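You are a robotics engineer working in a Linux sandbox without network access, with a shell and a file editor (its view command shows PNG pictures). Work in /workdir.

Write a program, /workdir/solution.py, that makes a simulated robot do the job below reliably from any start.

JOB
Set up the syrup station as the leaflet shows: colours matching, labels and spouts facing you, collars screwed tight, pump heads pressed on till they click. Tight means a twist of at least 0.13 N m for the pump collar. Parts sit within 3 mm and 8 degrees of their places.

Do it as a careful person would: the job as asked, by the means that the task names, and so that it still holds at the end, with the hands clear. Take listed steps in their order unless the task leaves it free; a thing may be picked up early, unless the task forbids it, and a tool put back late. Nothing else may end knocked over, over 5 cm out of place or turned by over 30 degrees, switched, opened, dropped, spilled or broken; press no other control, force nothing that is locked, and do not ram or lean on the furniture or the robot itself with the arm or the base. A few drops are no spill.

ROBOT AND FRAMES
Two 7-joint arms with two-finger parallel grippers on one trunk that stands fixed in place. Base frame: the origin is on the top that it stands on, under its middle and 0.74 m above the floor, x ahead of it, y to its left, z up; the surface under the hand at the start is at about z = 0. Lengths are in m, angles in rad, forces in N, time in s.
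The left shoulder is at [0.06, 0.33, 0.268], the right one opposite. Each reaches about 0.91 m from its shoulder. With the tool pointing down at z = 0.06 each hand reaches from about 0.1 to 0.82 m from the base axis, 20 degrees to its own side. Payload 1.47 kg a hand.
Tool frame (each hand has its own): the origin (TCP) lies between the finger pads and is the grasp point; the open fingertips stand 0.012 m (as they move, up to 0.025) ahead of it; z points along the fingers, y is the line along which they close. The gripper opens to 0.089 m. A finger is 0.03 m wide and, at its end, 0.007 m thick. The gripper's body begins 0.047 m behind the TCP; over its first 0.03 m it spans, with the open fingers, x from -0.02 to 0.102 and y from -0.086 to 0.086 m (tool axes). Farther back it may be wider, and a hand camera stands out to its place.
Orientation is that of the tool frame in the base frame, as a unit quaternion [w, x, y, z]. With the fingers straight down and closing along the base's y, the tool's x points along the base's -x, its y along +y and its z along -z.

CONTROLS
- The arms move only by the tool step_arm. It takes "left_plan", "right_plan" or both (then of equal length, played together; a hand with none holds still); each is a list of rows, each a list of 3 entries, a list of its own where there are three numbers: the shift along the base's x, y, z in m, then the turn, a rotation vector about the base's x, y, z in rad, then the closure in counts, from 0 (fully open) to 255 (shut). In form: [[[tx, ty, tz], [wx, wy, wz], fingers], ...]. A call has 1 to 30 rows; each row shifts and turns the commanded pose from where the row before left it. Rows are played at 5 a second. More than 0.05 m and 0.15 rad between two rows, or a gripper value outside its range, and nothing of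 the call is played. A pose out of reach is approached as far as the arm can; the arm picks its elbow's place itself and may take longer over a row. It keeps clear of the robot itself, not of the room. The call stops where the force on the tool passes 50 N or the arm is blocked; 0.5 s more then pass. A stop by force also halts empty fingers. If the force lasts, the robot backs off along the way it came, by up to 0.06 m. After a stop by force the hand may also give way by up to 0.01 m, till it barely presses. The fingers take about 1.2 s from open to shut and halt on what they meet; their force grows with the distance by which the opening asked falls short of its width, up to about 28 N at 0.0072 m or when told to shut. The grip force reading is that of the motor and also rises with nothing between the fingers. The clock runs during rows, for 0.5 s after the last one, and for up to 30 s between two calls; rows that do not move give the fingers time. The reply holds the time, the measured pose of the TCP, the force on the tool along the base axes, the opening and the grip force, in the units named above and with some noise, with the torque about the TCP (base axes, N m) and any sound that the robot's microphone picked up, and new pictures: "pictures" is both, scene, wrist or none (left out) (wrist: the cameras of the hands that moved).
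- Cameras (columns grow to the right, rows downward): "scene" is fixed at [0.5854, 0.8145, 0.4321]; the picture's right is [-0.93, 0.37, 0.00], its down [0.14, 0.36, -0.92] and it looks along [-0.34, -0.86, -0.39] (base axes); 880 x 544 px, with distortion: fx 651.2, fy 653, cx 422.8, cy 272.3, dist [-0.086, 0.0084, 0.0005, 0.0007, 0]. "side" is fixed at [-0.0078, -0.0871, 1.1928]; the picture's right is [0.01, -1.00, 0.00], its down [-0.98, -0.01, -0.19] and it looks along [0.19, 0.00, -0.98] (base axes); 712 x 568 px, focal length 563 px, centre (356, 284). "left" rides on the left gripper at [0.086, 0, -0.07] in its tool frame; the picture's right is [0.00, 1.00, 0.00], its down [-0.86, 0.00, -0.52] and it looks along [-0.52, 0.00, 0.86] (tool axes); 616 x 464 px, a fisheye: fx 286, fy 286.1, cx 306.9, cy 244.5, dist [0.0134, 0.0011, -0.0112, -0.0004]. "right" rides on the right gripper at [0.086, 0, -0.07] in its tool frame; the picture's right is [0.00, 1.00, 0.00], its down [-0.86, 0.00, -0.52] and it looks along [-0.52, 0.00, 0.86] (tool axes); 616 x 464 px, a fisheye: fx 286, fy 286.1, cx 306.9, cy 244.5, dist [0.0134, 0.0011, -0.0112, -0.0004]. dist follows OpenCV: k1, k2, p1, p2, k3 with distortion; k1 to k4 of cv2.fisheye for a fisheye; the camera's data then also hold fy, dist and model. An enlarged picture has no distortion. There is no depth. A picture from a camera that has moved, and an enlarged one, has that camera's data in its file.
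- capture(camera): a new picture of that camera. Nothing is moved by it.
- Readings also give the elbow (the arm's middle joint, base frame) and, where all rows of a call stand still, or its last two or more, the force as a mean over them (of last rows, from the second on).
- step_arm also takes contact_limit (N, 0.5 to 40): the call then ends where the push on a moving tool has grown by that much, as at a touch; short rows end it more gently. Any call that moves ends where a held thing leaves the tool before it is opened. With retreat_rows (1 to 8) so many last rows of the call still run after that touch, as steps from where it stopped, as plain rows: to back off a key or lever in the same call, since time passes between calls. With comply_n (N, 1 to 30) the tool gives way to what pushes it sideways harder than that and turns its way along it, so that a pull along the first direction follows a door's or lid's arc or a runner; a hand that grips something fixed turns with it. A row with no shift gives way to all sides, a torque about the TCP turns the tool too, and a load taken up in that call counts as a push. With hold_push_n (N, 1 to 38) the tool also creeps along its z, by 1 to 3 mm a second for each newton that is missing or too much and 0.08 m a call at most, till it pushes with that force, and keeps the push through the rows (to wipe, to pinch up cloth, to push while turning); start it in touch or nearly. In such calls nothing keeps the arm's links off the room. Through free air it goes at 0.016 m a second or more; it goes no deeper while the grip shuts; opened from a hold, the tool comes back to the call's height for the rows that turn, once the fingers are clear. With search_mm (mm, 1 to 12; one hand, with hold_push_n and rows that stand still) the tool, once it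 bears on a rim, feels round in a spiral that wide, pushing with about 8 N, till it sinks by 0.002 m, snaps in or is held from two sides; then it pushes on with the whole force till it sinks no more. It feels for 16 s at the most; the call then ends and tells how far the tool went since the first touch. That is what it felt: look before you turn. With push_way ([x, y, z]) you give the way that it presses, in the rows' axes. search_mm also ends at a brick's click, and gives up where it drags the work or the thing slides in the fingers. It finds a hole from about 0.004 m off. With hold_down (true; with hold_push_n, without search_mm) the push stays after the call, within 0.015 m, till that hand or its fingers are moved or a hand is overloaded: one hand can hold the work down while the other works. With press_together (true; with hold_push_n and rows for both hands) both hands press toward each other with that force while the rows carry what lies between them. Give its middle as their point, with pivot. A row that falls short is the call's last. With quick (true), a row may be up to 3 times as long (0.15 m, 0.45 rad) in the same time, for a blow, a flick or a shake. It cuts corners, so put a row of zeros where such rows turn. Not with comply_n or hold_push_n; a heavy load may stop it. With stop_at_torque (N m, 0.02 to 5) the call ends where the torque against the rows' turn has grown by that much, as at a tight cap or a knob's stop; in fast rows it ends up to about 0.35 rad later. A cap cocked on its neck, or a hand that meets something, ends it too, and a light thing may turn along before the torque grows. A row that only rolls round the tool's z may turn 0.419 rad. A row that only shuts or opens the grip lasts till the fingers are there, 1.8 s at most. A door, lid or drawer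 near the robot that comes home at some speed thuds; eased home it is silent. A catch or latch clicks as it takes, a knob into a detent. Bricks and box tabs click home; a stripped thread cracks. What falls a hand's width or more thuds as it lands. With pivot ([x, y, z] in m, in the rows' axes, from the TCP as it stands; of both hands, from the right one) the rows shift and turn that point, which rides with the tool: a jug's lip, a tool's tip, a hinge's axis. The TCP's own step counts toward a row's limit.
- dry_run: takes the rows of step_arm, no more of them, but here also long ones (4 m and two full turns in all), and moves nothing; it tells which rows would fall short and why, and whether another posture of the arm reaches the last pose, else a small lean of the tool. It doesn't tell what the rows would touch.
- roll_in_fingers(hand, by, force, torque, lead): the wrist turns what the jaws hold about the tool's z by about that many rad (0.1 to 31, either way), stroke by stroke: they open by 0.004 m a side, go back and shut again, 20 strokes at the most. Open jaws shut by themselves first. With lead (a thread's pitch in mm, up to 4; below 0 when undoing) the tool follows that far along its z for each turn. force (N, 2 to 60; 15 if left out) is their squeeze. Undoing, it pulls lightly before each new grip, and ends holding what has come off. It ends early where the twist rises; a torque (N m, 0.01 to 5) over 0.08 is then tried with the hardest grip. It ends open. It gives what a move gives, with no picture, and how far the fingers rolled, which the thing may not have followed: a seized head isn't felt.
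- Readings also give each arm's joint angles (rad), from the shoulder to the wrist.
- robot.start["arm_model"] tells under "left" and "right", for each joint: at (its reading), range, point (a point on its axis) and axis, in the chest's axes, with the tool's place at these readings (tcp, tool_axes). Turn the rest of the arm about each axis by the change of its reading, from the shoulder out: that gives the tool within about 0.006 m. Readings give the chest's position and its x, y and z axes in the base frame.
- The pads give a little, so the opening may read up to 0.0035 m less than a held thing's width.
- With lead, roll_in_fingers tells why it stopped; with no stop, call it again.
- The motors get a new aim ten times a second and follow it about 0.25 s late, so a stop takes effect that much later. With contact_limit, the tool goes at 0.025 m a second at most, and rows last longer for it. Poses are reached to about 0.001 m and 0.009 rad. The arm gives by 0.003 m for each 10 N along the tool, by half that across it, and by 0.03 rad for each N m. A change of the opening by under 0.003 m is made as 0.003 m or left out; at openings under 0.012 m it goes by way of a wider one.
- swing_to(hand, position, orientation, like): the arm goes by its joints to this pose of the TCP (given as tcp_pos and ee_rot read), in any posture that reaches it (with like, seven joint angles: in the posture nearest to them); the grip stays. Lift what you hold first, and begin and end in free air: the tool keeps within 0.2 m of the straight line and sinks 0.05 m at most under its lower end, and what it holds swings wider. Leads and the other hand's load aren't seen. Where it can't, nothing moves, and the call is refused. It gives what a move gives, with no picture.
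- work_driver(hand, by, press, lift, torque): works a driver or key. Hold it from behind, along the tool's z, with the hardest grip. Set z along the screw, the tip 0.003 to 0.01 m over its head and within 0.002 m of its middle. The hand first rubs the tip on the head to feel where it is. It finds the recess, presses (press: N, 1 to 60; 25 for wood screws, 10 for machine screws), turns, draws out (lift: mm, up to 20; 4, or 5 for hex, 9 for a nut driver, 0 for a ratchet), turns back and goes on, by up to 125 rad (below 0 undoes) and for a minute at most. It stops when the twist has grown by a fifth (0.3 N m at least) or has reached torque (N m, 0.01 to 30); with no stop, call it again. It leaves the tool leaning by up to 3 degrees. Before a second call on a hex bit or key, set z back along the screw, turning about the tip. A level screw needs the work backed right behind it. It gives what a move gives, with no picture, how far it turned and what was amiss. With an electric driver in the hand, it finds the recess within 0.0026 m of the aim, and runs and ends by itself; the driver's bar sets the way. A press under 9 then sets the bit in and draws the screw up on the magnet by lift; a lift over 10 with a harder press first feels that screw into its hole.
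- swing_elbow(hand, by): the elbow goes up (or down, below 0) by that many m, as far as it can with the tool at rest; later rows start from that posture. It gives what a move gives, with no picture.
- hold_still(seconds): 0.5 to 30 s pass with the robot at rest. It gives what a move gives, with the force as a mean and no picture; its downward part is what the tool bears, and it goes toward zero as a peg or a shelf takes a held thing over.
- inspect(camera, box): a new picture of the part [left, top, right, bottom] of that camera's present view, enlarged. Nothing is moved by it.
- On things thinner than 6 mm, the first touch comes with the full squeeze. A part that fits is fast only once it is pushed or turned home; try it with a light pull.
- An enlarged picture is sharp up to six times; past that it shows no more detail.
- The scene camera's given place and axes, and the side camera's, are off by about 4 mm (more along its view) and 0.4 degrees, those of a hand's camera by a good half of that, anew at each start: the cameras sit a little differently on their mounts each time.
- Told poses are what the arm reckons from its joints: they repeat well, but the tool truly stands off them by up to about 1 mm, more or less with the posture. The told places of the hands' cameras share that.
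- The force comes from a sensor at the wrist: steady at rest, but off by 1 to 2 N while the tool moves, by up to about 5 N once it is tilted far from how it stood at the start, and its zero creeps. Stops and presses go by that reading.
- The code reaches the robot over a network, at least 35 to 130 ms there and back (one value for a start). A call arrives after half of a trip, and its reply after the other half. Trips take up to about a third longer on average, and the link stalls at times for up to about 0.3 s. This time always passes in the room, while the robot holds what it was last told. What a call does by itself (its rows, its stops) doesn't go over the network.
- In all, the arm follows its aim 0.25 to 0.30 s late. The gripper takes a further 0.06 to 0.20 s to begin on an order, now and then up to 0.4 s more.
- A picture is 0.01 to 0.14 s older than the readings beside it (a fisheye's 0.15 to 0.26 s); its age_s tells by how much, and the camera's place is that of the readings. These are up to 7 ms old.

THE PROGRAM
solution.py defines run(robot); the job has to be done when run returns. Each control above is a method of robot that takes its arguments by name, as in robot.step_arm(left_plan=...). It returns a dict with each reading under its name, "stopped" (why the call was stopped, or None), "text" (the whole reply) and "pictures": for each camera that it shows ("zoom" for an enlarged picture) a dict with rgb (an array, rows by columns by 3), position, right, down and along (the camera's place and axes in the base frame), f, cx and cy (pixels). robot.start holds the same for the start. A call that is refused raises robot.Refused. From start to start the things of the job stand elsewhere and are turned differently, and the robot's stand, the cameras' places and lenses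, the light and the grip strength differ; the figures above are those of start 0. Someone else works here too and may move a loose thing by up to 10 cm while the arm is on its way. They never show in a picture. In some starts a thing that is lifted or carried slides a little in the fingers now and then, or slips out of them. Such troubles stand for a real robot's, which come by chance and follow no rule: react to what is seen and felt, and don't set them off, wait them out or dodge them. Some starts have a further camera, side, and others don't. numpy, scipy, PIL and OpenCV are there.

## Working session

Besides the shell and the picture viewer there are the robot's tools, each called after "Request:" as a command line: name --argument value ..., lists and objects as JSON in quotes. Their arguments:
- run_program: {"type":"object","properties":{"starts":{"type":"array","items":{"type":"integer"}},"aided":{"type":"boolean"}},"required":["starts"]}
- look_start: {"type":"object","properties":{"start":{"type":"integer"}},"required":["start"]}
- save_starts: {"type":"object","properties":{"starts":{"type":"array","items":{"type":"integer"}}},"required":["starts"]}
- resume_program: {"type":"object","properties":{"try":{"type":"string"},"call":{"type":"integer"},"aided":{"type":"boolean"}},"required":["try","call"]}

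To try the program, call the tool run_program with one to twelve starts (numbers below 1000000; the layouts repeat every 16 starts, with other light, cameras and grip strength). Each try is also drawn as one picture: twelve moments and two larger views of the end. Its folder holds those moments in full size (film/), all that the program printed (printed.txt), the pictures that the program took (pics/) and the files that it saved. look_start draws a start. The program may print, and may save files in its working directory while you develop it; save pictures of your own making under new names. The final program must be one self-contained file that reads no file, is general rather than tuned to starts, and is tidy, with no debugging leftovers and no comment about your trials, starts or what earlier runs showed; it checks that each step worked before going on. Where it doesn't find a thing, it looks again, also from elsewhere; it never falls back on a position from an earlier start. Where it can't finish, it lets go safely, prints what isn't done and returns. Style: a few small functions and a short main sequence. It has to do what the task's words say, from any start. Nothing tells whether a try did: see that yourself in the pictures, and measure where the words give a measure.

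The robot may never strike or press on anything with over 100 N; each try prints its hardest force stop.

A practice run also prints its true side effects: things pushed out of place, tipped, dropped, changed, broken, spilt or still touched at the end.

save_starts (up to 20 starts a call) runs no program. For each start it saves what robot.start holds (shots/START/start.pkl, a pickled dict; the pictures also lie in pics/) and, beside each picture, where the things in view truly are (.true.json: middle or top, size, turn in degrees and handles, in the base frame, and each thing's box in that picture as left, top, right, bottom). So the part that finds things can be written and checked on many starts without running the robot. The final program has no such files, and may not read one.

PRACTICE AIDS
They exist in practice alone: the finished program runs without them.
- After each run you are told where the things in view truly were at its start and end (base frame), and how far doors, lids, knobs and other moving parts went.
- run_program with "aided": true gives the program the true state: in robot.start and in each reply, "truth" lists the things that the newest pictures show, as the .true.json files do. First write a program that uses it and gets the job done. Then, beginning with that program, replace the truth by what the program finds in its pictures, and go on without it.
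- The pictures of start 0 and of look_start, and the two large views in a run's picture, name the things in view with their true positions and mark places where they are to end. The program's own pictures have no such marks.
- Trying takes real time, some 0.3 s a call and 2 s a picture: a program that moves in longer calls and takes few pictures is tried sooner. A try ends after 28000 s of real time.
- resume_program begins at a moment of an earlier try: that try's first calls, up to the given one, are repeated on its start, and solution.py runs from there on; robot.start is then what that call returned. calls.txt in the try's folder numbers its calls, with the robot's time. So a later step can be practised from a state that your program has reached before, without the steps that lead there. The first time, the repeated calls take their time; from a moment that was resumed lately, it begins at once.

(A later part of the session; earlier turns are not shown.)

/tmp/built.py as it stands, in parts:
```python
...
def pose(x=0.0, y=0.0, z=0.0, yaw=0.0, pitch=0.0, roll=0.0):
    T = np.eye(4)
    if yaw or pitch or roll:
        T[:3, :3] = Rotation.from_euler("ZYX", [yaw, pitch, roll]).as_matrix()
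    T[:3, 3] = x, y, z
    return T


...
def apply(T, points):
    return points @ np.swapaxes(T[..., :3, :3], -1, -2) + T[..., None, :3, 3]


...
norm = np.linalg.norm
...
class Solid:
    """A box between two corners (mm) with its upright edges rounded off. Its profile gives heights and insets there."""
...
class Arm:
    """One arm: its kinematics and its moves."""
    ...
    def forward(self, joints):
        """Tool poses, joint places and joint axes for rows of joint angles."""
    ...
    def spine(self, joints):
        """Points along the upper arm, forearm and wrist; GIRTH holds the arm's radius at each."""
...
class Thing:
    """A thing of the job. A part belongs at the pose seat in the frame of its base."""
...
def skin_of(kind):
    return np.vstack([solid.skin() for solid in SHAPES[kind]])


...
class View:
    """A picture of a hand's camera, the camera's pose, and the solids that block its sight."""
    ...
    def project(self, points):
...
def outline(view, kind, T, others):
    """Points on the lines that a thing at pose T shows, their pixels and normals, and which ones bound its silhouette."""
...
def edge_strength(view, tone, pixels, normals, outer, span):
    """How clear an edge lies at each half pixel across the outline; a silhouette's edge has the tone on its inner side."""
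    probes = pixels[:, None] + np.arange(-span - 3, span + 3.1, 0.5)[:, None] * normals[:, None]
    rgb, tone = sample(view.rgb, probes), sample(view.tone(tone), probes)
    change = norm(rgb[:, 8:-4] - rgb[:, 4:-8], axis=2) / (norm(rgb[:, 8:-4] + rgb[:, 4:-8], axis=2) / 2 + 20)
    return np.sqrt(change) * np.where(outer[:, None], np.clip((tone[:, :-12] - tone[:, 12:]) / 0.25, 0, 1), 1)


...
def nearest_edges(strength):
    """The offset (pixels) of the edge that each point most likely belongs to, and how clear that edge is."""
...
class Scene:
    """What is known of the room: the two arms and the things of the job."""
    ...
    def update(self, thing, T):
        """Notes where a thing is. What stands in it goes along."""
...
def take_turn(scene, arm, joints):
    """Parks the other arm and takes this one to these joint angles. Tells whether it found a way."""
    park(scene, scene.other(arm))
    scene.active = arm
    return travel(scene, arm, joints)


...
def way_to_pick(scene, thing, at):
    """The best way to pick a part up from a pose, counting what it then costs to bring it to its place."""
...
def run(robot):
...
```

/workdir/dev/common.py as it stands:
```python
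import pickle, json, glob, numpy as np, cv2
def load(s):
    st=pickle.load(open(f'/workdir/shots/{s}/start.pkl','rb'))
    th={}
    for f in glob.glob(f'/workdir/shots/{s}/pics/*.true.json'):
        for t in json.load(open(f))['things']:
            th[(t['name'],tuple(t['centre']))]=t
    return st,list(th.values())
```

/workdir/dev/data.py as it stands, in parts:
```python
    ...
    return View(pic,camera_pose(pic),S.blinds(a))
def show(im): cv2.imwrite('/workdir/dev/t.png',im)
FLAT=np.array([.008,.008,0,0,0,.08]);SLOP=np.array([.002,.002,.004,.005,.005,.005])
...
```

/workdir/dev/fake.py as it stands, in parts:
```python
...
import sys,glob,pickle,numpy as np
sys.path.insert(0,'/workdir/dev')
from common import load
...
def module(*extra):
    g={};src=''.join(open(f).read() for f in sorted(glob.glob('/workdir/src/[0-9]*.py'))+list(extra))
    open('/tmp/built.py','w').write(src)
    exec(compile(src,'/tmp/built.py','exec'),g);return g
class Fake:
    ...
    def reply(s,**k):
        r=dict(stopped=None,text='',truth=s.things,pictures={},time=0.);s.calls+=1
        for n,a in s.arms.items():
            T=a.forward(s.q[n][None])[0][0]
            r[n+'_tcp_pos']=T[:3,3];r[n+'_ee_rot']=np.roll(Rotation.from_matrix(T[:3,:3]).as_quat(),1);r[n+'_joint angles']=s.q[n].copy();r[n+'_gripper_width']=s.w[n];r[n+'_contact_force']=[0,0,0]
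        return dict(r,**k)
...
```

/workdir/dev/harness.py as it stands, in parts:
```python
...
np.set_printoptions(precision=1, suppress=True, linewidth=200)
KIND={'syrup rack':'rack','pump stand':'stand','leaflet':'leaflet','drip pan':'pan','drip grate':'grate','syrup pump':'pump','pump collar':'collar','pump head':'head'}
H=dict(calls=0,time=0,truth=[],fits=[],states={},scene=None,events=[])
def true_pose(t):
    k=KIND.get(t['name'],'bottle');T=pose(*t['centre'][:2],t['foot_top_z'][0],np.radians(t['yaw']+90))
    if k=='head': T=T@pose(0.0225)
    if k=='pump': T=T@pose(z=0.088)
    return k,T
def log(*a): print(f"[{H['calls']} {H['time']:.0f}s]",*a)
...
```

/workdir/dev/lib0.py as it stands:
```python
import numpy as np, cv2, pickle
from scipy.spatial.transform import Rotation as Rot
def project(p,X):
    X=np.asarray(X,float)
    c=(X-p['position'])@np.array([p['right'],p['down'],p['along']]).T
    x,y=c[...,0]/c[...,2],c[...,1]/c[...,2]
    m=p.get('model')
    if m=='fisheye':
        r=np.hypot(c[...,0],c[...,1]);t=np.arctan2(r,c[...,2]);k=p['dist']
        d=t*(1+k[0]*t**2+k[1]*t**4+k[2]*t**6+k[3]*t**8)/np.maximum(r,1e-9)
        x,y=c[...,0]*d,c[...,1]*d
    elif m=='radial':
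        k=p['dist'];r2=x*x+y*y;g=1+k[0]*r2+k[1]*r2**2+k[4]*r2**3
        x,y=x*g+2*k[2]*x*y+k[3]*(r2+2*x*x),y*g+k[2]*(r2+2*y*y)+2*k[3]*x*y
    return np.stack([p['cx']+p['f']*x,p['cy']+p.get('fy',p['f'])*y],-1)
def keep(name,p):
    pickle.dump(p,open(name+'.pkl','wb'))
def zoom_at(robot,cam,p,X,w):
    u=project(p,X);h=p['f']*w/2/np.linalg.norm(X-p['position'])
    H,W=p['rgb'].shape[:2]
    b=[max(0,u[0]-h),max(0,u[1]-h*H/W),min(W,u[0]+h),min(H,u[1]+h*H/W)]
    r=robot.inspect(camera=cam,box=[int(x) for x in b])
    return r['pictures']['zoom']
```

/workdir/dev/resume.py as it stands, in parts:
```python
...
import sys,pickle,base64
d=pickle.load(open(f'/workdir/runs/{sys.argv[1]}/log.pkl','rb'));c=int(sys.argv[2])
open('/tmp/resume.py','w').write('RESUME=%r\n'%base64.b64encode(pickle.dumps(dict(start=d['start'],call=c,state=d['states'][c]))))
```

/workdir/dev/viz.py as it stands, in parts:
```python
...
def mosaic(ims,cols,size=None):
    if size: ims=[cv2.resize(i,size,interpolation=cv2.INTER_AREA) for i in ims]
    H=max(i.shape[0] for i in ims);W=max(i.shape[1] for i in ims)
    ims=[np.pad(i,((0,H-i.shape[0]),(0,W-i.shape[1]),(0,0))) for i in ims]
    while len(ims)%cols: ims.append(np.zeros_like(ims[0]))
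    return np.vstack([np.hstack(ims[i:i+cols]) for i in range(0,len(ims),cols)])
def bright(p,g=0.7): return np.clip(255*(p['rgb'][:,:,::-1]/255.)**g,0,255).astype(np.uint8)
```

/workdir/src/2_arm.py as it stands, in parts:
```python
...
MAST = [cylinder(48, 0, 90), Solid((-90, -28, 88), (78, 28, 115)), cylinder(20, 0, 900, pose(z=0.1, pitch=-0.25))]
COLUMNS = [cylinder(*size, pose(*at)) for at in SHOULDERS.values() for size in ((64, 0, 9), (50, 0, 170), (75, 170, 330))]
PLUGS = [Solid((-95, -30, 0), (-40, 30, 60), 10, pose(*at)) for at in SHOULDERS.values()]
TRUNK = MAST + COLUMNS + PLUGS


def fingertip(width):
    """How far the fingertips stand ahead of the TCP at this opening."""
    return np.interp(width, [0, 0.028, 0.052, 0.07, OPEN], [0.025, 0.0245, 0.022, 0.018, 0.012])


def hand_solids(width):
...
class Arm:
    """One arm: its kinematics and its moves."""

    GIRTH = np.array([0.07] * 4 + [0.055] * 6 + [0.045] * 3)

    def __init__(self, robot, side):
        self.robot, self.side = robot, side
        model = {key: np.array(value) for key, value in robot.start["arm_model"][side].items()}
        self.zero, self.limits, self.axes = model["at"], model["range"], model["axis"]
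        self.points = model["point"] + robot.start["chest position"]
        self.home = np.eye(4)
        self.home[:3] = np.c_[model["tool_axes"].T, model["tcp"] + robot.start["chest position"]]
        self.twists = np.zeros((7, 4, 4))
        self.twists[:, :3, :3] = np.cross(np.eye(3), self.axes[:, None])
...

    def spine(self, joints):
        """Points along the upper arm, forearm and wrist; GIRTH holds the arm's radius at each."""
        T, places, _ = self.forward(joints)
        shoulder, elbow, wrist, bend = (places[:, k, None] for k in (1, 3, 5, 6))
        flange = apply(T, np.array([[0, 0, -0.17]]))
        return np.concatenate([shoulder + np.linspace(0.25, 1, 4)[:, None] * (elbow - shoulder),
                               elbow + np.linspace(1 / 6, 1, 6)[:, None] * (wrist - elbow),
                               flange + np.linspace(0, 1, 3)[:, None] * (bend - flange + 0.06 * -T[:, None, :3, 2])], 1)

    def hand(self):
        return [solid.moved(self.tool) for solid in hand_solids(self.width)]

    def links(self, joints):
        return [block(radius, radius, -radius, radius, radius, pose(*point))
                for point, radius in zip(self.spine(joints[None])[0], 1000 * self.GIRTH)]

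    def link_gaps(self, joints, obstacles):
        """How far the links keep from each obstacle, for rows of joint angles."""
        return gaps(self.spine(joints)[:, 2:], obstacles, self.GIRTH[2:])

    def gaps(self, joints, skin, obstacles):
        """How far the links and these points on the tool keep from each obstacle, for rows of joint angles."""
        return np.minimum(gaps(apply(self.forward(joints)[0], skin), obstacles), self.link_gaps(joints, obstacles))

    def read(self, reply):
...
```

```bash
cd /workdir && head -45 runs/015_start3/printed.txt | cut -c1-200; echo; head -32 runs/015_start14/printed.txt | cut -c1-200
```

```text
[5 3s]   scan locate r rack ok 0.68 at [311.6   1.4   0. ] moved [-0.2  0.6  0. ] err [-0.4  1.4  0. ] 0.0deg 
[8 14s] choose_view -> right [260.4 -59.8 359.9] yaw 90 cpu 0.3
[11 15s]   scan locate r leaflet ok 0.98 at [630.7 -15.2   0. ] moved [-0. -0.  0.] no truth
[12 15s]   scan locate r stand ok 0.53 at [ 289.2 -288.5    0. ] moved [2.2 3.4 0. ] err [ 1.2 -2.5  0. ] -0.1deg 
[15 22s] choose_view -> right [260.1  59.9 360.6] yaw -90 cpu 0.1
[21 32s] choose_view -> right [379.8  59.9 359.6] yaw -180 cpu 0.1
[24 33s] calibrate -> right share 0.92 mount [-0.1 -0.8  4.5] [ 3.5 -1.1  4.2] rack err [-0.3  0.9  0. ] -0.0deg  cpu 1.7
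[28 45s] choose_view -> left [258.7 -60.2 359.5] yaw 90 cpu 0.3
[34 54s] choose_view -> left [259.7  59.5 360.1] yaw -90 cpu 0.1
[39 60s] choose_view -> left [379.9  59.3 360. ] yaw 180 cpu 0.1
[42 61s] calibrate -> left share 0.94 mount [-0.7  0.9 -4. ] [5.2 0.6 1.7] rack err [-0.9 -0.6  0. ] -0.2deg  cpu 1.2
[42 61s] ==== advance pan 7 cpu 4
[45 63s]   scan locate l red bottle ok 0.70 at [417.  273.3   0. ] moved [0.  0.2 0. ] err [1.  0.3 0. ] 0.8deg 
[46 63s] read_label -> red bottle faces 0 found True [1] cpu 0.0
[47 63s]   scan locate l yellow bottle ok 0.70 at [550.4 406.5   0. ] moved [0.6 0.2 0. ] err [ 2.4 -0.5  0. ] 3.7deg 
[48 63s] read_label -> yellow bottle faces 3 found True  cpu 0.0
[49 63s]   scan locate l grate ok 0.71 at [302.7 334.7   0. ] moved [-0.3 -6.8  0. ] err [ 2.7 -6.3  0. ] -0.2deg  !!
[50 63s]   scan locate l pan ok 0.63 at [195.3 281.1   0. ] moved [1.2 0.6 0. ] err [ 2.3 -0.9  0. ] 0.2deg 
[51 63s]   scan locate l green head ok 0.80 at [ 263.7 -259.5   10. ] moved [-0.7 -0.5  0. ] err [-2.3 -2.2  0. ] 0.6deg  !!
[52 63s]   scan locate l yellow head ok 0.86 at [451.8  57.4   0. ] moved [ 0.3 -0.2  0. ] err [-0.3 -1.5  0. ] 0.0deg 
[53 63s]   scan locate l collar ok 0.97 at [ 430.5 -189.2    0. ] moved [ 0.5 -0.2  0. ] err [-1.5 -2.2  0. ] 
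[54 63s]   scan locate l collar NO 0.69 at [170.5  95.5   0. ] moved [-0.3 -0.2  0. ] err [-1.5  0.5  0. ] 
[55 63s]   scan locate l collar NO 0.17 at [ 360.5 -179.8    0. ] moved [  6.1  -5.5 -10. ] err [-71.5   7.2   0. ]  !!
[56 63s]   scan locate l collar ok 0.70 at [170.5  95.4   0. ] moved [-0.4 -0.2  0. ] err [-1.5  0.4  0. ] 
[59 81s] choose_view -> left [ 260.1 -180.7  359.8] yaw 45 cpu 1.0
[62 82s]   scan locate l green bottle ok 0.61 at [ 37.7 108.8   0. ] moved [-0.2  1.1  0. ] err [-1.3  2.8  0. ] -3.5deg  !!
[63 82s] read_label -> green bottle faces 3 found True  cpu 0.0
[63 82s] read_label -> yellow bottle faces 3 found True  cpu 0.0
[64 82s]   scan locate l collar ok 0.95 at [136.9  17.1   0. ] moved [ 0.5 -0.2  0. ] err [-1.1  1.1  0. ] 
[67 91s] choose_view -> left [379.4 418.7 359.9] yaw 90 cpu 1.3
[70 92s] read_label -> green bottle faces 2 found True  cpu 0.0
[71 92s] read_label -> yellow bottle faces 2 found True  cpu 0.0
[74 102s] choose_view -> left [139.3 -59.7 359.9] yaw 180 cpu 1.1
[77 103s] read_label -> green bottle faces 0 found True [-4] cpu 0.0
[77 103s] read_label -> yellow bottle faces 2 found True  cpu 0.0
[78 103s]   scan locate l red head ok 0.73 at [ 379.1 -451.     0. ] moved [ 1.6 -0.4  0. ] err [-2.  -1.9  0. ] 0.3deg 
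[80 112s] choose_view -> left [500.2 180.4 360.4] yaw 45 cpu 1.0
[83 113s] read_label -> yellow bottle faces 0 found True [4] cpu 0.0
[83 113s] go_over pan r c0.9 pitch0 sw0.0 sh0 at [170.2 241.4  33.9]
[87 120s] REFUSED swing_to it found no way there; nothing moved
[88 120s] REFUSED swing_to it found no way there; nothing moved
[89 120s] REFUSED swing_to it found no way there; nothing moved
Trying again: there is no way to the pan
[89 120s] ==== advance pan 7 cpu 21
[89 120s] go_over pan r c0.8 pitch0 sw0.0 sh0 at [220.3 320.8  33.9]

[5 3s]   scan locate r rack ok 0.64 at [316.6 251.2   0. ] moved [ 0.1 -0.5  0. ] no truth
[8 10s] choose_view -> right [379.8 180.7 360.5] yaw 180 cpu 0.2
[12 11s]   scan locate r leaflet NO 0.46 at [615.4 320.3   0. ] moved [1.6 0.2 0. ] err [  4.4 174.3   0. ] 0.1deg 
[13 11s]   scan locate r leaflet ok 0.86 at [615.7 150.7   0. ] moved [0.8 0.4 0. ] err [4.7 4.7 0. ] 0.2deg 
[14 11s]   scan locate r stand NO 0.50 at [262.9 -34.7   0. ] moved [1.2 0.6 0. ] no truth
[16 17s] choose_view -> right [260.3 180.  360. ] yaw -0 cpu 0.1
[20 18s]   scan locate r stand ok 0.75 at [254.2 -43.5   0. ] moved [ 0.2 -0.5  0. ] err [-3.8 -3.5  0. ] 0.1deg  !!
[21 22s] choose_view -> right [260.  180.  360.1] yaw 90 cpu 0.1
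[24 23s] calibrate -> right share 0.90 mount [-2.3 -1.2 -4.4] [ 2.  -0.9 -4.4] rack err [ 0.1 -0.7  0. ] 0.2deg  cpu 2.2
[28 31s] choose_view -> left [260.6 299.5 359.6] yaw 0 cpu 0.3
[33 39s] choose_view -> left [379.6 180.2 359.7] yaw -180 cpu 0.1
[39 49s] choose_view -> left [259.7 180.7 360.2] yaw 90 cpu 0.1
[42 50s] calibrate -> left share 0.88 mount [ 1.7 -1.1  1.7] [-1.9 -1.4 -1.1] rack err [ 0.4 -0.2  0. ] -0.1deg  cpu 1.1
[42 50s] ==== advance pan 7 cpu 4
[45 51s]   scan locate l pan NO 0.24 at [ 602.3 -149.8    0. ] moved [-10.2   6.3   0. ] err [ 534.3 -703.8    0. ] 79.4deg  !!
[46 51s]   scan locate l pan NO 0.37 at [196.  -46.6   0. ] moved [ 2.1 -1.7  0. ] err [ 128.  -600.6    0. ] 22.7deg  !!
[47 51s]   scan locate l pan NO 0.25 at [486.  137.9   0. ] moved [2.2 1.  0. ] err [ 418.  -416.1    0. ] 23.1deg  !!
[48 51s]   scan locate l red head ok 0.91 at [183.2 -59.6  10. ] moved [-0.1 -0.7  0. ] err [-0.9 -0.8  0. ] 0.2deg 
[49 51s]   scan locate l green head ok 0.84 at [ 68.1 -54.    0. ] moved [ 0.4 -0.5  0. ] err [-0.7 -0.2  0. ] -1.3deg 
[50 51s]   scan locate l yellow head ok 0.85 at [432.2 126.8   0. ] moved [-0.4  0.5  0. ] err [ 0.5 -1.3  0. ] -0.3deg 
[51 51s]   scan locate l collar ok 0.90 at [107.3 216.5   0. ] moved [0.2 0.3 0. ] err [-0.7  0.5  0. ] 
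[52 51s]   scan locate l collar ok 0.97 at [463.7 232.    0. ] moved [0.6 0.1 0. ] err [ 0.7 -1.   0. ] 
[53 51s]   scan locate l collar ok 0.90 at [113.3 108.4   0. ] moved [0.4 0.1 0. ] err [-0.7  0.4  0. ] 
[56 65s] choose_view -> left [261.  659.1 360.2] yaw 90 cpu 0.6
[59 66s]   scan locate l red bottle ok 0.71 at [393.5 514.9   0. ] moved [0.1 0.3 0. ] err [ 0.5 -1.1  0. ] -2.6deg 
[60 66s] read_label -> red bottle faces 3 found True  cpu 0.0
[61 66s]   scan locate l grate ok 0.52 at [262.9 570.3   0. ] moved [1.2 6.  0. ] err [2.9 6.3 0. ] -1.9deg  !!
[62 66s]   scan locate l pan ok 0.56 at [264.2 565.1   0. ] moved [ 1.5 -0.9  0. ] err [196.2  11.1   0. ] 24.6deg  !!
[65 76s] choose_view -> left [380.4  61.4 360.1] yaw -0 cpu 1.1
[68 77s] read_label -> red bottle faces 0 found True [-3] cpu 0.0
[69 77s]   scan locate l green bottle ok 0.65 at [457.  407.6   0. ] moved [0.6 0.7 0. ] err [2.  0.6 0. ] 4.2deg 
[70 77s] read_label -> green bottle faces 3 found True  cpu 0.0
```

```bash
cd /workdir && cat > dev/logs.py <<'E'
"""offline access to what the harness logged"""
import sys,os,hashlib;sys.path.insert(0,'/workdir/dev')
from fake import *
from viz import mosaic,bright,plane,cv2
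g=module();globals().update({k:v for k,v in g.items() if not k.startswith('__')})
np.set_printoptions(precision=1,suppress=True,linewidth=200)
KIND={'syrup rack':'rack','pump stand':'stand','leaflet':'leaflet','drip pan':'pan','drip grate':'grate','syrup pump':'pump','pump collar':'collar','pump head':'head'}
def true_pose(t):
    k=KIND.get(t['name'],'bottle');T=pose(*t['centre'][:2],t['foot_top_z'][0],np.radians(t['yaw']+90))
    if k=='head': T=T@pose(0.0225)
    if k=='pump': T=T@pose(z=0.088)
    return k,T
def nearest(truth,kind,T):
    c=[(norm(U[:3,3]-T[:3,3]),U,t) for t in truth for k,U in [true_pose(t)] if k==kind]
    return min(c,key=lambda x:x[0]) if c else (9,None,None)
def solids_of(ss): return [Solid(*s) for s in ss]
class Log:
    def __init__(s,run):
        s.run=run;s.dir=f'/workdir/runs/{run}';s.__dict__.update(pickle.load(open(s.dir+'/log.pkl','rb')))
        try: s.index=pickle.load(open(s.dir+'/index.pkl','rb'))
        except Exception:
            s.index={hashlib.md5(np.ascontiguousarray(cv2.imread(f)[:,:,::-1]).tobytes()).hexdigest():f for f in glob.glob(s.dir+'/pics/*.png')}
            pickle.dump(s.index,open(s.dir+'/index.pkl','wb'))
    def view(s,d):
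        return View(dict(d['pic'],rgb=cv2.imread(s.index[d['key']])[:,:,::-1].copy()),d['camera'],solids_of(d['blinds']),d['mount'])
    def case(s,f):
        th=Thing(f['kind'],colour=f['colour']);th.placed=f['placed'];th.pose=f['result'][0]
        return [s.view(v) for v in f['views']],th,solids_of(f['others'])
    def scene(s,state):
        F=Fake(g,int(s.run.split('start')[1]));F.start=dict(s.start,pictures={c:dict(p,rgb=np.zeros((464,616,3),np.uint8)) for c,p in s.start['pictures'].items()})
        F.arms={k:Arm(F,k) for k in('left','right')};S=Scene(F);S.active=S.arms[state['active']]
        for t,d in zip(S.things,state['things']): vars(t).update({k:(list(v) if k=='faces' else v) for k,v in d.items()})
        for a,d in zip(S.arms,state['arms']): vars(a).update(d);a.load=None if d['load'] is None else S.things[d['load']];F.q[a.side]=a.joints.copy();F.w[a.side]=a.width
        return S
def logs(*pats): return [Log(f.split('/')[-2]) for p in pats for f in sorted(glob.glob(f'/workdir/runs/{p}*/log.pkl'))]
def show(im): cv2.imwrite('/workdir/dev/t.png',im)
def overlay(v,th,T,others=(),gamma=.8,r=14,text=''):
    im=bright(v.picture,gamma).copy();P,u,N,o=outline(v,th.kind,T,others)[:4]
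    if len(u):
        near=max(1.,.0007*v.picture['f']/norm(T[:3,3]-v.eye));off,cl=nearest_edges(edge_strength(v,th.tone,u,N,o,np.ceil(1.4*near+1)))
        for a,b,c in zip(u,off,cl):
            ok=c>.5 and abs(b)<near;cv2.circle(im,tuple(int(x) for x in (a-.5)*16),r,(255,255,0) if ok else (255,0,255),-1,cv2.LINE_AA,4)
    return im
def crop(im,v,th,T,size=310,text='',k=.6):
    u=np.clip(v.project(apply(T,skin_of(th.kind))),0,v.size);c=(u.min(0)+u.max(0))/2;h=(u.max(0)-u.min(0)).max()*k
    im=cv2.warpAffine(im,np.array([[size/2/h,0,-(c[0]-h)*size/2/h],[0,size/2/h,-(c[1]-h)*size/2/h]]),(size,size),flags=cv2.INTER_AREA)
    cv2.putText(im,text,(2,12),0,.42,(0,255,255),1);return im
E
cat > /tmp/a.py <<'E'
import sys;sys.path.insert(0,'/workdir/dev')
from logs import *
L=Log('015_start3');out=[]
for f in L.fits:
    if f['kind']=='pan' and f['who'][0]=='measure_load' or f['kind']=='pan' and 'reach' in f['who']:
        vs,th,oth=L.case(f);print(f['call'],f['who'][:3],vs[0].size,[t for t in f['truth'] if t['name']=='drip pan'],f['result'][0][:3,3]*1e3)
        out.append(overlay(vs[0],th,th.pose,oth))
show(mosaic(out,2))
E
python /tmp/a.py; grep -c . runs/015_start0/calls.txt; grep -c REFUSED runs/015_start0/printed.txt;  awk '{print $4}' runs/015_start0/calls.txt | sort | uniq -c
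```

```text
112 ['review', 'go_over', 'g'] [616 464] [{'name': 'drip pan', 'centre': [0.193, 0.282, 0.008], 'size': [0.24, 0.052, 0.016], 'yaw': -91.0, 'tilt': 0, 'foot_top_z': [0.0, 0.016]}] [193.1 280.1   0. ]
117 ['match', 'match', 'locate'] [616 616] [{'name': 'drip pan', 'centre': [0.193, 0.282, 0.008], 'size': [0.24, 0.052, 0.016], 'yaw': -91.0, 'tilt': 0, 'foot_top_z': [0.0, 0.016]}] [192.4 282.4   0. ]
132 ['measure_load', 'measure_load', 'seat'] [616 464] [{'name': 'drip pan', 'centre': [0.267, 0.0, 0.047], 'size': [0.24, 0.052, 0.016], 'yaw': 90.0, 'tilt': 1, 'foot_top_z': [0.038, 0.056]}] [266.2   0.5  44.8]
135 ['measure_load', 'measure_load', 'seat'] [616 464] [{'name': 'drip pan', 'centre': [0.269, -0.001, 0.042], 'size': [0.24, 0.052, 0.016], 'yaw': 90.0, 'tilt': 1, 'foot_top_z': [0.033, 0.051]}] [268.1   0.4  40.2]
170 ['measure_load', 'measure_load', 'set_down'] [616 464] [{'name': 'drip pan', 'centre': [0.46, -0.38, 0.162], 'size': [0.24, 0.052, 0.016], 'yaw': 90.0, 'tilt': 5, 'foot_top_z': [0.143, 0.18]}] [ 459.6 -378.8  155.8]
141
15
     16 capture
      4 dry_run
     16 hold_still
     34 inspect
      2 step_arm
     69 swing_to
```

View /workdir/dev/t.png

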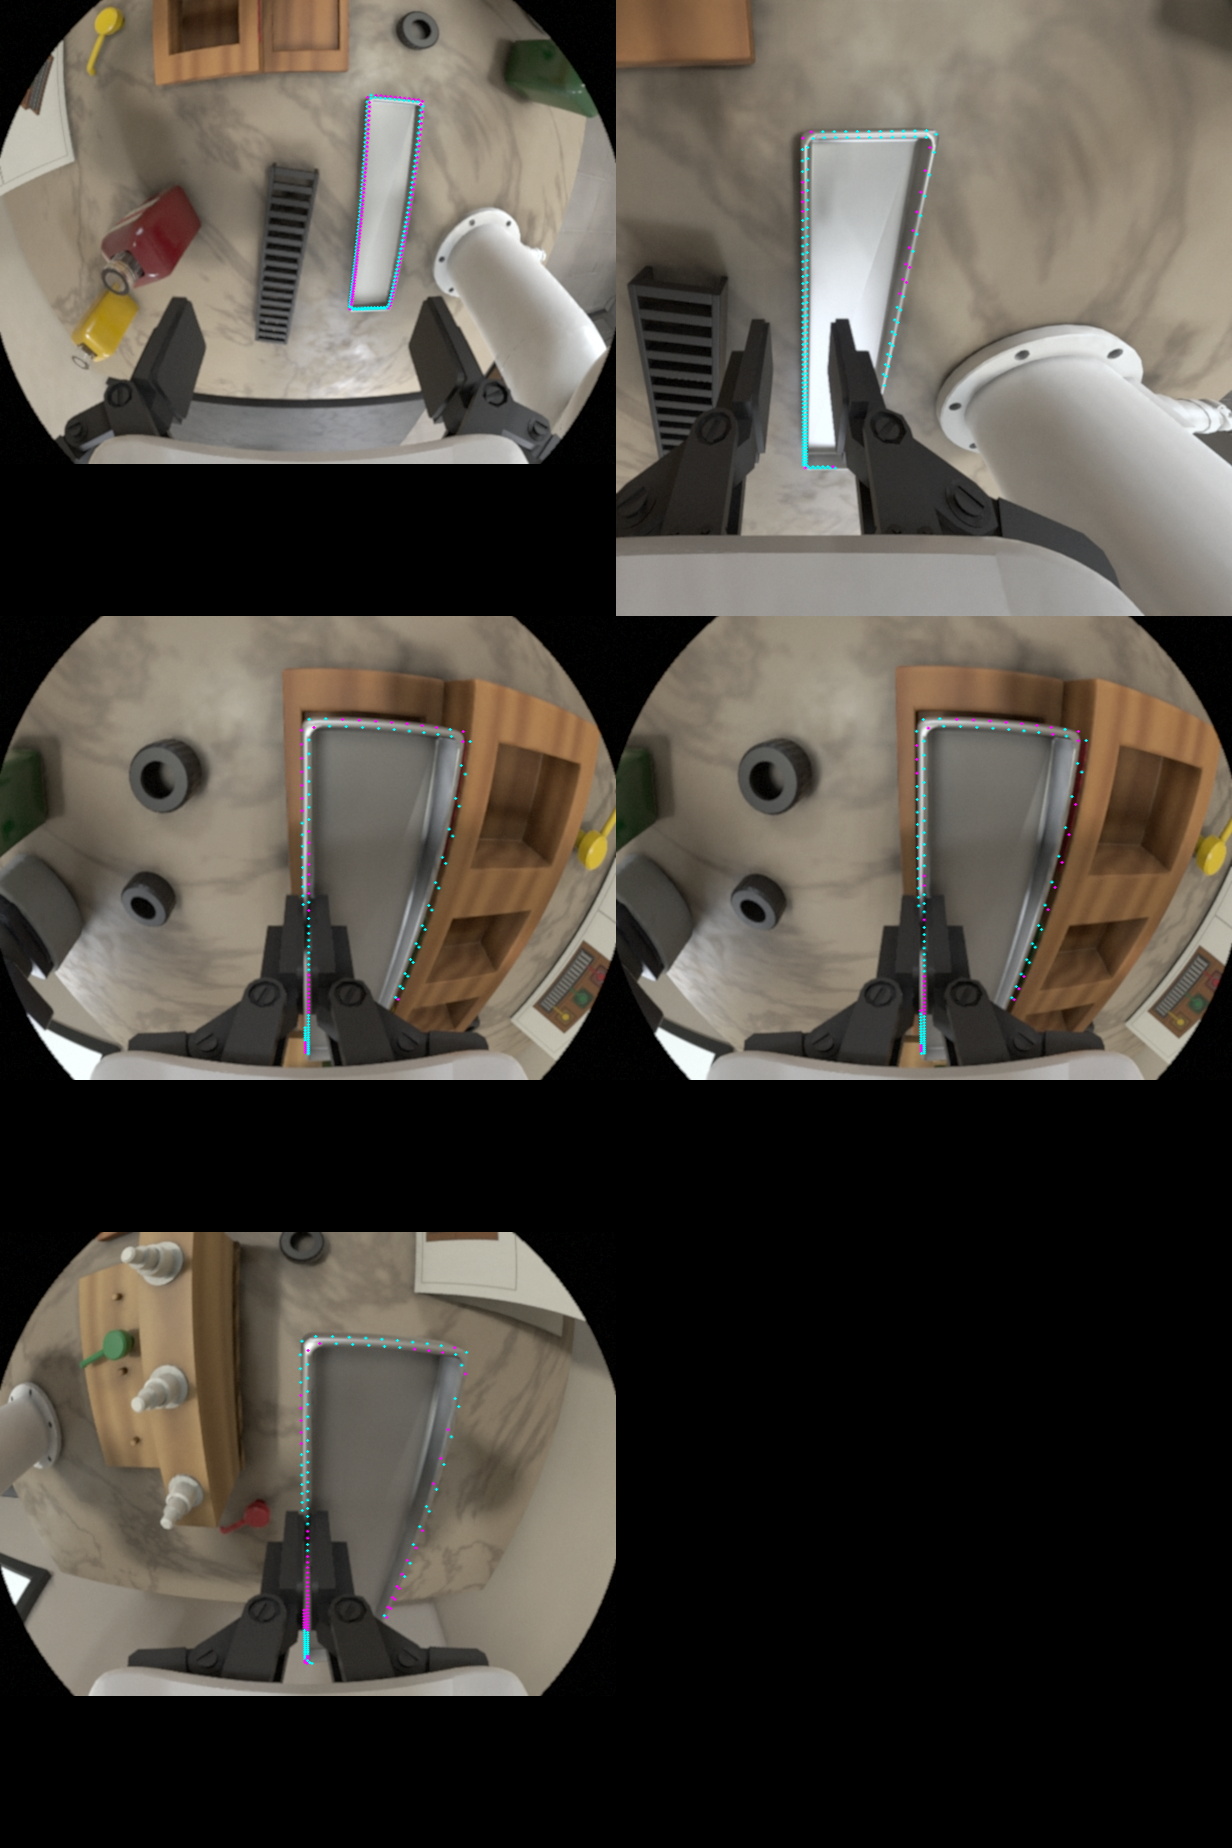

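```bash
cd /workdir && cat > /tmp/a.py <<'E'
import sys;sys.path.insert(0,'/workdir/dev')
from logs import *
np.set_printoptions(precision=2)
for run,c in (('015_start3',None),('015_start0',117),('015_start0',123)):
    L=Log(run);print(sorted(L.states))
    st=L.states[c] if c else L.states[89]
    S=L.scene(st);F=S.robot;sw=F.swing_to
    def spy(hand,position,orientation,like):
        a=S.arms[hand=='right'];print('  swing',hand,F.q[hand],a.tool[:3,3],'->',np.array(like),np.array(position));return sw(hand,position,orientation,like)
    F.swing_to=spy;p=S.things[7];print('left',S.arms[0].joints,S.arms[0].tool[:3,3])
    w=way_to_pick(S,p,p.pose);print(w.arm.side,w.hover[:3,3]);take_turn(S,w.arm,w.joints)
out=[]
for L in logs('015_'):
    for e in L.events:
        pass
E
python /tmp/a.py
```

```text
[42, 89, 90, 94, 98, 102, 107, 140, 145]
left [-0.57  0.   -1.    0.85  0.    2.45  1.9 ] [0.06 0.62 0.59]
right [0.17 0.24 0.2 ]
  swing left [-0.57  0.   -1.    0.85  0.    2.45  1.9 ] [0.06 0.62 0.59] -> [-1.57  0.    0.    0.85  0.    2.45  1.9 ] [0.06 0.62 0.59]
  swing right [ 0.31  0.2  -0.39  1.22 -0.01  1.8   0.87] [ 0.55 -0.36  0.43] -> [ 1.38  0.4   0.    1.6  -0.    1.14 -0.18] [0.17 0.24 0.2 ]
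[40, 114, 117, 123, 127, 130, 136, 140, 147]
left [-0.93 -0.   -0.64  0.85  0.    2.44  1.9 ] [0.06 0.62 0.59]
right [0.03 0.15 0.2 ]
  swing left [-0.93 -0.   -0.64  0.85  0.    2.44  1.9 ] [0.06 0.62 0.59] -> [-1.57  0.    0.    0.85  0.    2.45  1.9 ] [0.06 0.62 0.59]
  swing right [ 1.56  0.08  0.15  2.03 -0.01  1.03 -1.49] [-0.    0.15  0.2 ] -> [ 1.64  0.07  0.    2.04  0.    1.03 -1.55] [0.03 0.15 0.2 ]
[40, 114, 117, 123, 127, 130, 136, 140, 147]
left [-0.93 -0.01 -0.64  0.85 -0.    2.44  1.9 ] [0.06 0.62 0.59]
right [0.03 0.15 0.2 ]
  swing left [-0.93 -0.01 -0.64  0.85 -0.    2.44  1.9 ] [0.06 0.62 0.59] -> [-1.57  0.    0.    0.85  0.    2.45  1.9 ] [0.06 0.62 0.59]
  swing right [ 1.28 -0.27  0.07  1.51  0.02  1.9   1.31] [0.13 0.01 0.5 ] -> [ 1.64  0.07  0.    2.04  0.    1.03 -1.55] [0.03 0.15 0.2 ]
```

View /workdir/runs/015_start0/film.png

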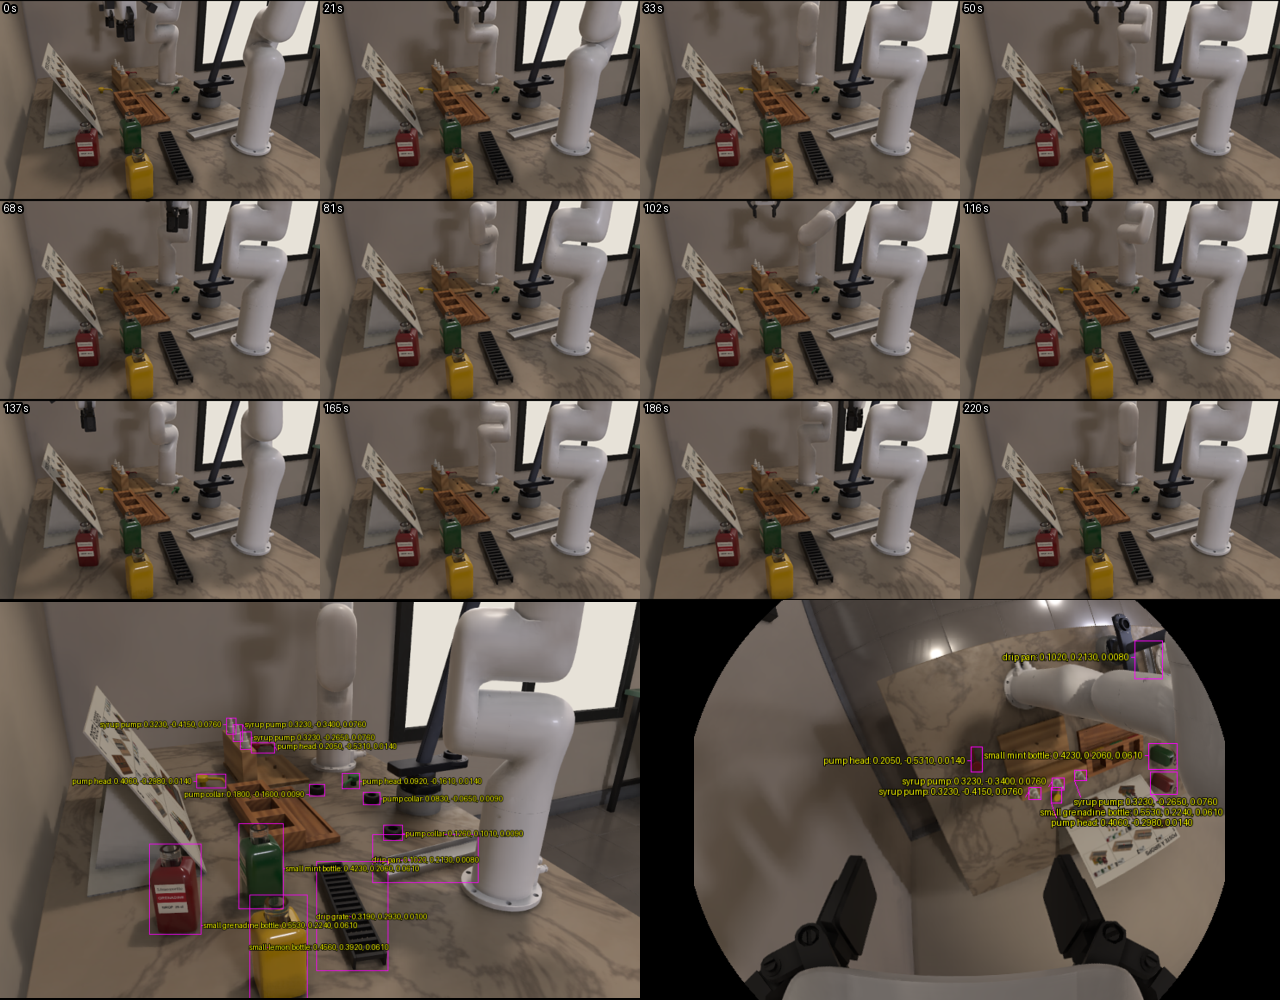

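```bash
cd /workdir && cat > /tmp/a.py <<'E'
import sys;sys.path.insert(0,'/workdir/dev')
from logs import *
from lib0 import project
np.set_printoptions(precision=3)
out=[]
for n,cam in ((0,'side'),(2,'side'),(5,'side'),(7,'side'),(8,'side'),(9,'side')):
    F=Fake(g,n)
    if cam not in F.start['pictures']: continue
    p=F.start['pictures'][cam];im=bright(p,.9).copy()
    for a in F.arms.values():
        T,pl,ax=a.forward(a.joints[None])
        if n==0: print(a.joints,'\n',pl[0],'\n',ax[0])
        for X,r in zip(a.spine(a.joints[None])[0],a.GIRTH):
            u=project(p,X);cv2.circle(im,tuple(int(x) for x in u),int(p['f']*r/((X-p['position'])@p['along'])),(255,0,0),1)
        for k in (1,3,5):
            u=project(p,np.array([pl[0,k],pl[0,k]+.1*ax[0,k]])).astype(int);cv2.arrowedLine(im,tuple(u[0].tolist()),tuple(u[1].tolist()),(0,0,255),2)
    out.append(im[:460])
show(mosaic(out[:4],2))
E
python /tmp/a.py
```

```text
[ 0.567 -0.187  0.112  1.962  0.021  1.368 -2.468] 
 [[0.06  0.33  0.268]
 [0.06  0.33  0.268]
 [0.014 0.359 0.556]
 [0.054 0.327 0.566]
 [0.328 0.107 0.572]
 [0.328 0.107 0.572]
 [0.387 0.06  0.474]] 
 [[ 0.     0.    -1.   ]
 [ 0.537  0.844  0.   ]
 [ 0.157 -0.1   -0.983]
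 [ 0.626  0.779  0.021]
 [-0.766  0.61   0.204]
 [ 0.623  0.782  0.   ]
 [ 0.002 -0.002  1.   ]]
[-1.559 -0.311  0.532  2.126  0.162  1.292  2.047] 
 [[ 0.06  -0.33   0.268]
 [ 0.06  -0.33   0.268]
 [ 0.059 -0.24   0.547]
 [ 0.086 -0.283  0.561]
 [ 0.258 -0.588  0.539]
 [ 0.258 -0.588  0.539]
 [ 0.293 -0.656  0.442]] 
 [[ 0.     0.     1.   ]
 [ 1.     0.012  0.   ]
 [-0.004  0.306  0.952]
 [ 0.856  0.493 -0.155]
 [ 0.441 -0.853 -0.278]
 [ 0.888  0.459 -0.   ]
 [-0.001  0.002 -1.   ]]
```

View /workdir/dev/t.png

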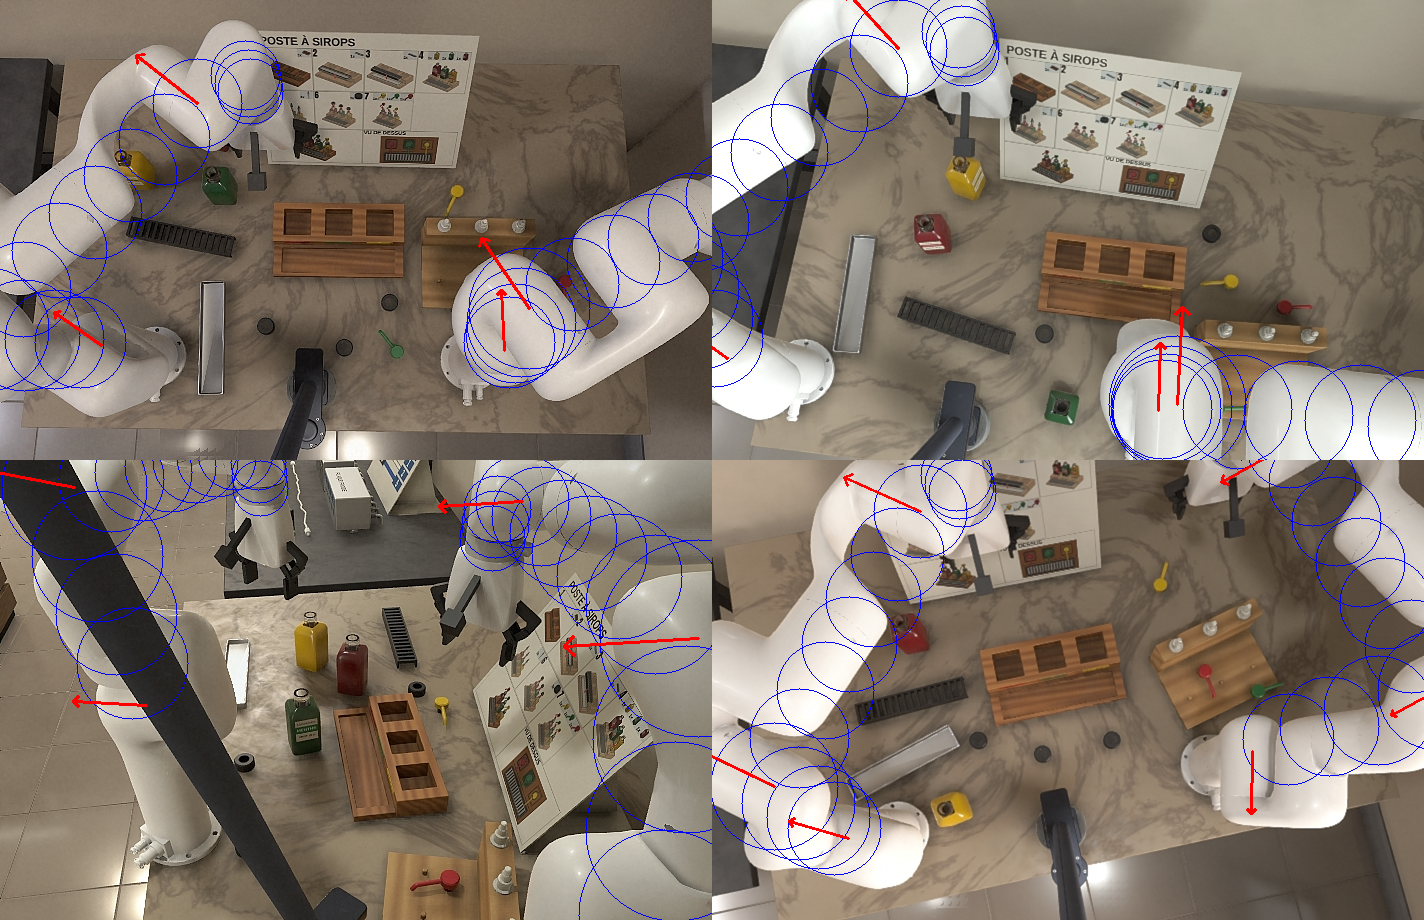

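```bash
cd /workdir && python - <<'E'
p='src/2_arm.py';s=open(p).read()
a=s.index('    def spine(self');b=s.index('    def hand(self')
s=s[:a]+'''    def balls(self, joints):
        """The centres of the balls that cover the links, for rows of joint angles."""
        _, places, axes = self.forward(joints)
        joint, across, along = BALLS[:, :3].T
        shifts = BALLS[:, 3:4] * axes[:, across] + BALLS[:, 4:5] * axes[:, along]
        return places[:, joint] + np.sign(self.axes[0, 2]) * shifts / 1000

'''+s[b:]
s=s.replace('''    GIRTH = np.array([0.07] * 4 + [0.055] * 6 + [0.045] * 3)

''','')
s=s.replace("for point, radius in zip(self.spine(joints[None])[0], 1000 * self.GIRTH)]","for point, radius in zip(self.balls(joints[None])[0], BALLS[:, 5])]")
s=s.replace("return gaps(self.spine(joints)[:, 2:], obstacles, self.GIRTH[2:])","return gaps(self.balls(joints)[:, 3:], obstacles, BALLS[3:, 5] / 1000)")
s=s.replace('''TRUNK = MAST + COLUMNS + PLUGS
''','''TRUNK = MAST + COLUMNS + PLUGS
# Balls that cover an arm: the joint that each lies by, two joint axes, how far it lies along these, and its radius (mm).
BALLS = np.array([(1, 1, 2, *ball) for ball in ((65, 0, 60), (70, 60, 55), (55, 120, 55), (0, 160, 60), (0, 230, 55))]
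                 + [(3, 3, 4, *ball) for ball in ((0, 0, 62), (-65, 0, 55))]
                 + [(5, 3, 4, *ball) for ball in ((-65, -290, 55), (-45, -240, 55), (0, -230, 55), (0, -175, 50))]
                 + [(5, 5, 4, *ball) for ball in ((-35, -125, 45), (-75, -70, 40), (-70, 0, 48), (0, 0, 52))]
                 + [(6, 5, 6, *ball) for ball in ((0, -115, 52), (0, -60, 48), (0, -10, 44))])
''')
open(p,'w').write(s)
E
cat > /tmp/a.py <<'E'
import sys;sys.path.insert(0,'/workdir/dev')
from logs import *
from lib0 import project
np.set_printoptions(precision=3)
out=[]
def draw(p,arms,qs):
    im=bright(p,.9).copy()
    for a,q in zip(arms,qs):
        for X,r in zip(a.balls(q[None])[0],BALLS[:,5]/1000):
            d=X-p['position']
            if d@p['along']<.15: continue
            e=np.cross(d,[.1,.2,1]);e/=norm(e);f=np.cross(d,e);f/=norm(f);t=np.linspace(0,6.3,30)[:,None]
            u=project(p,X+r*(np.cos(t)*e+np.sin(t)*f));cv2.polylines(im,[u.astype(np.int32)],True,(255,0,0),1)
    return im
for n,cam in ((0,'side'),(8,'side'),(5,'side'),(0,'scene'),(3,'scene'),(9,'scene')):
    F=Fake(g,n)
    if cam not in F.start['pictures']: continue
    A=list(F.arms.values());out.append(cv2.resize(draw(F.start['pictures'][cam],A,[a.joints for a in A]),None,fx=.8,fy=.8,interpolation=cv2.INTER_AREA)[:400])
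show(mosaic(out,2))
E
python /tmp/a.py
```

```text
(no output)
```

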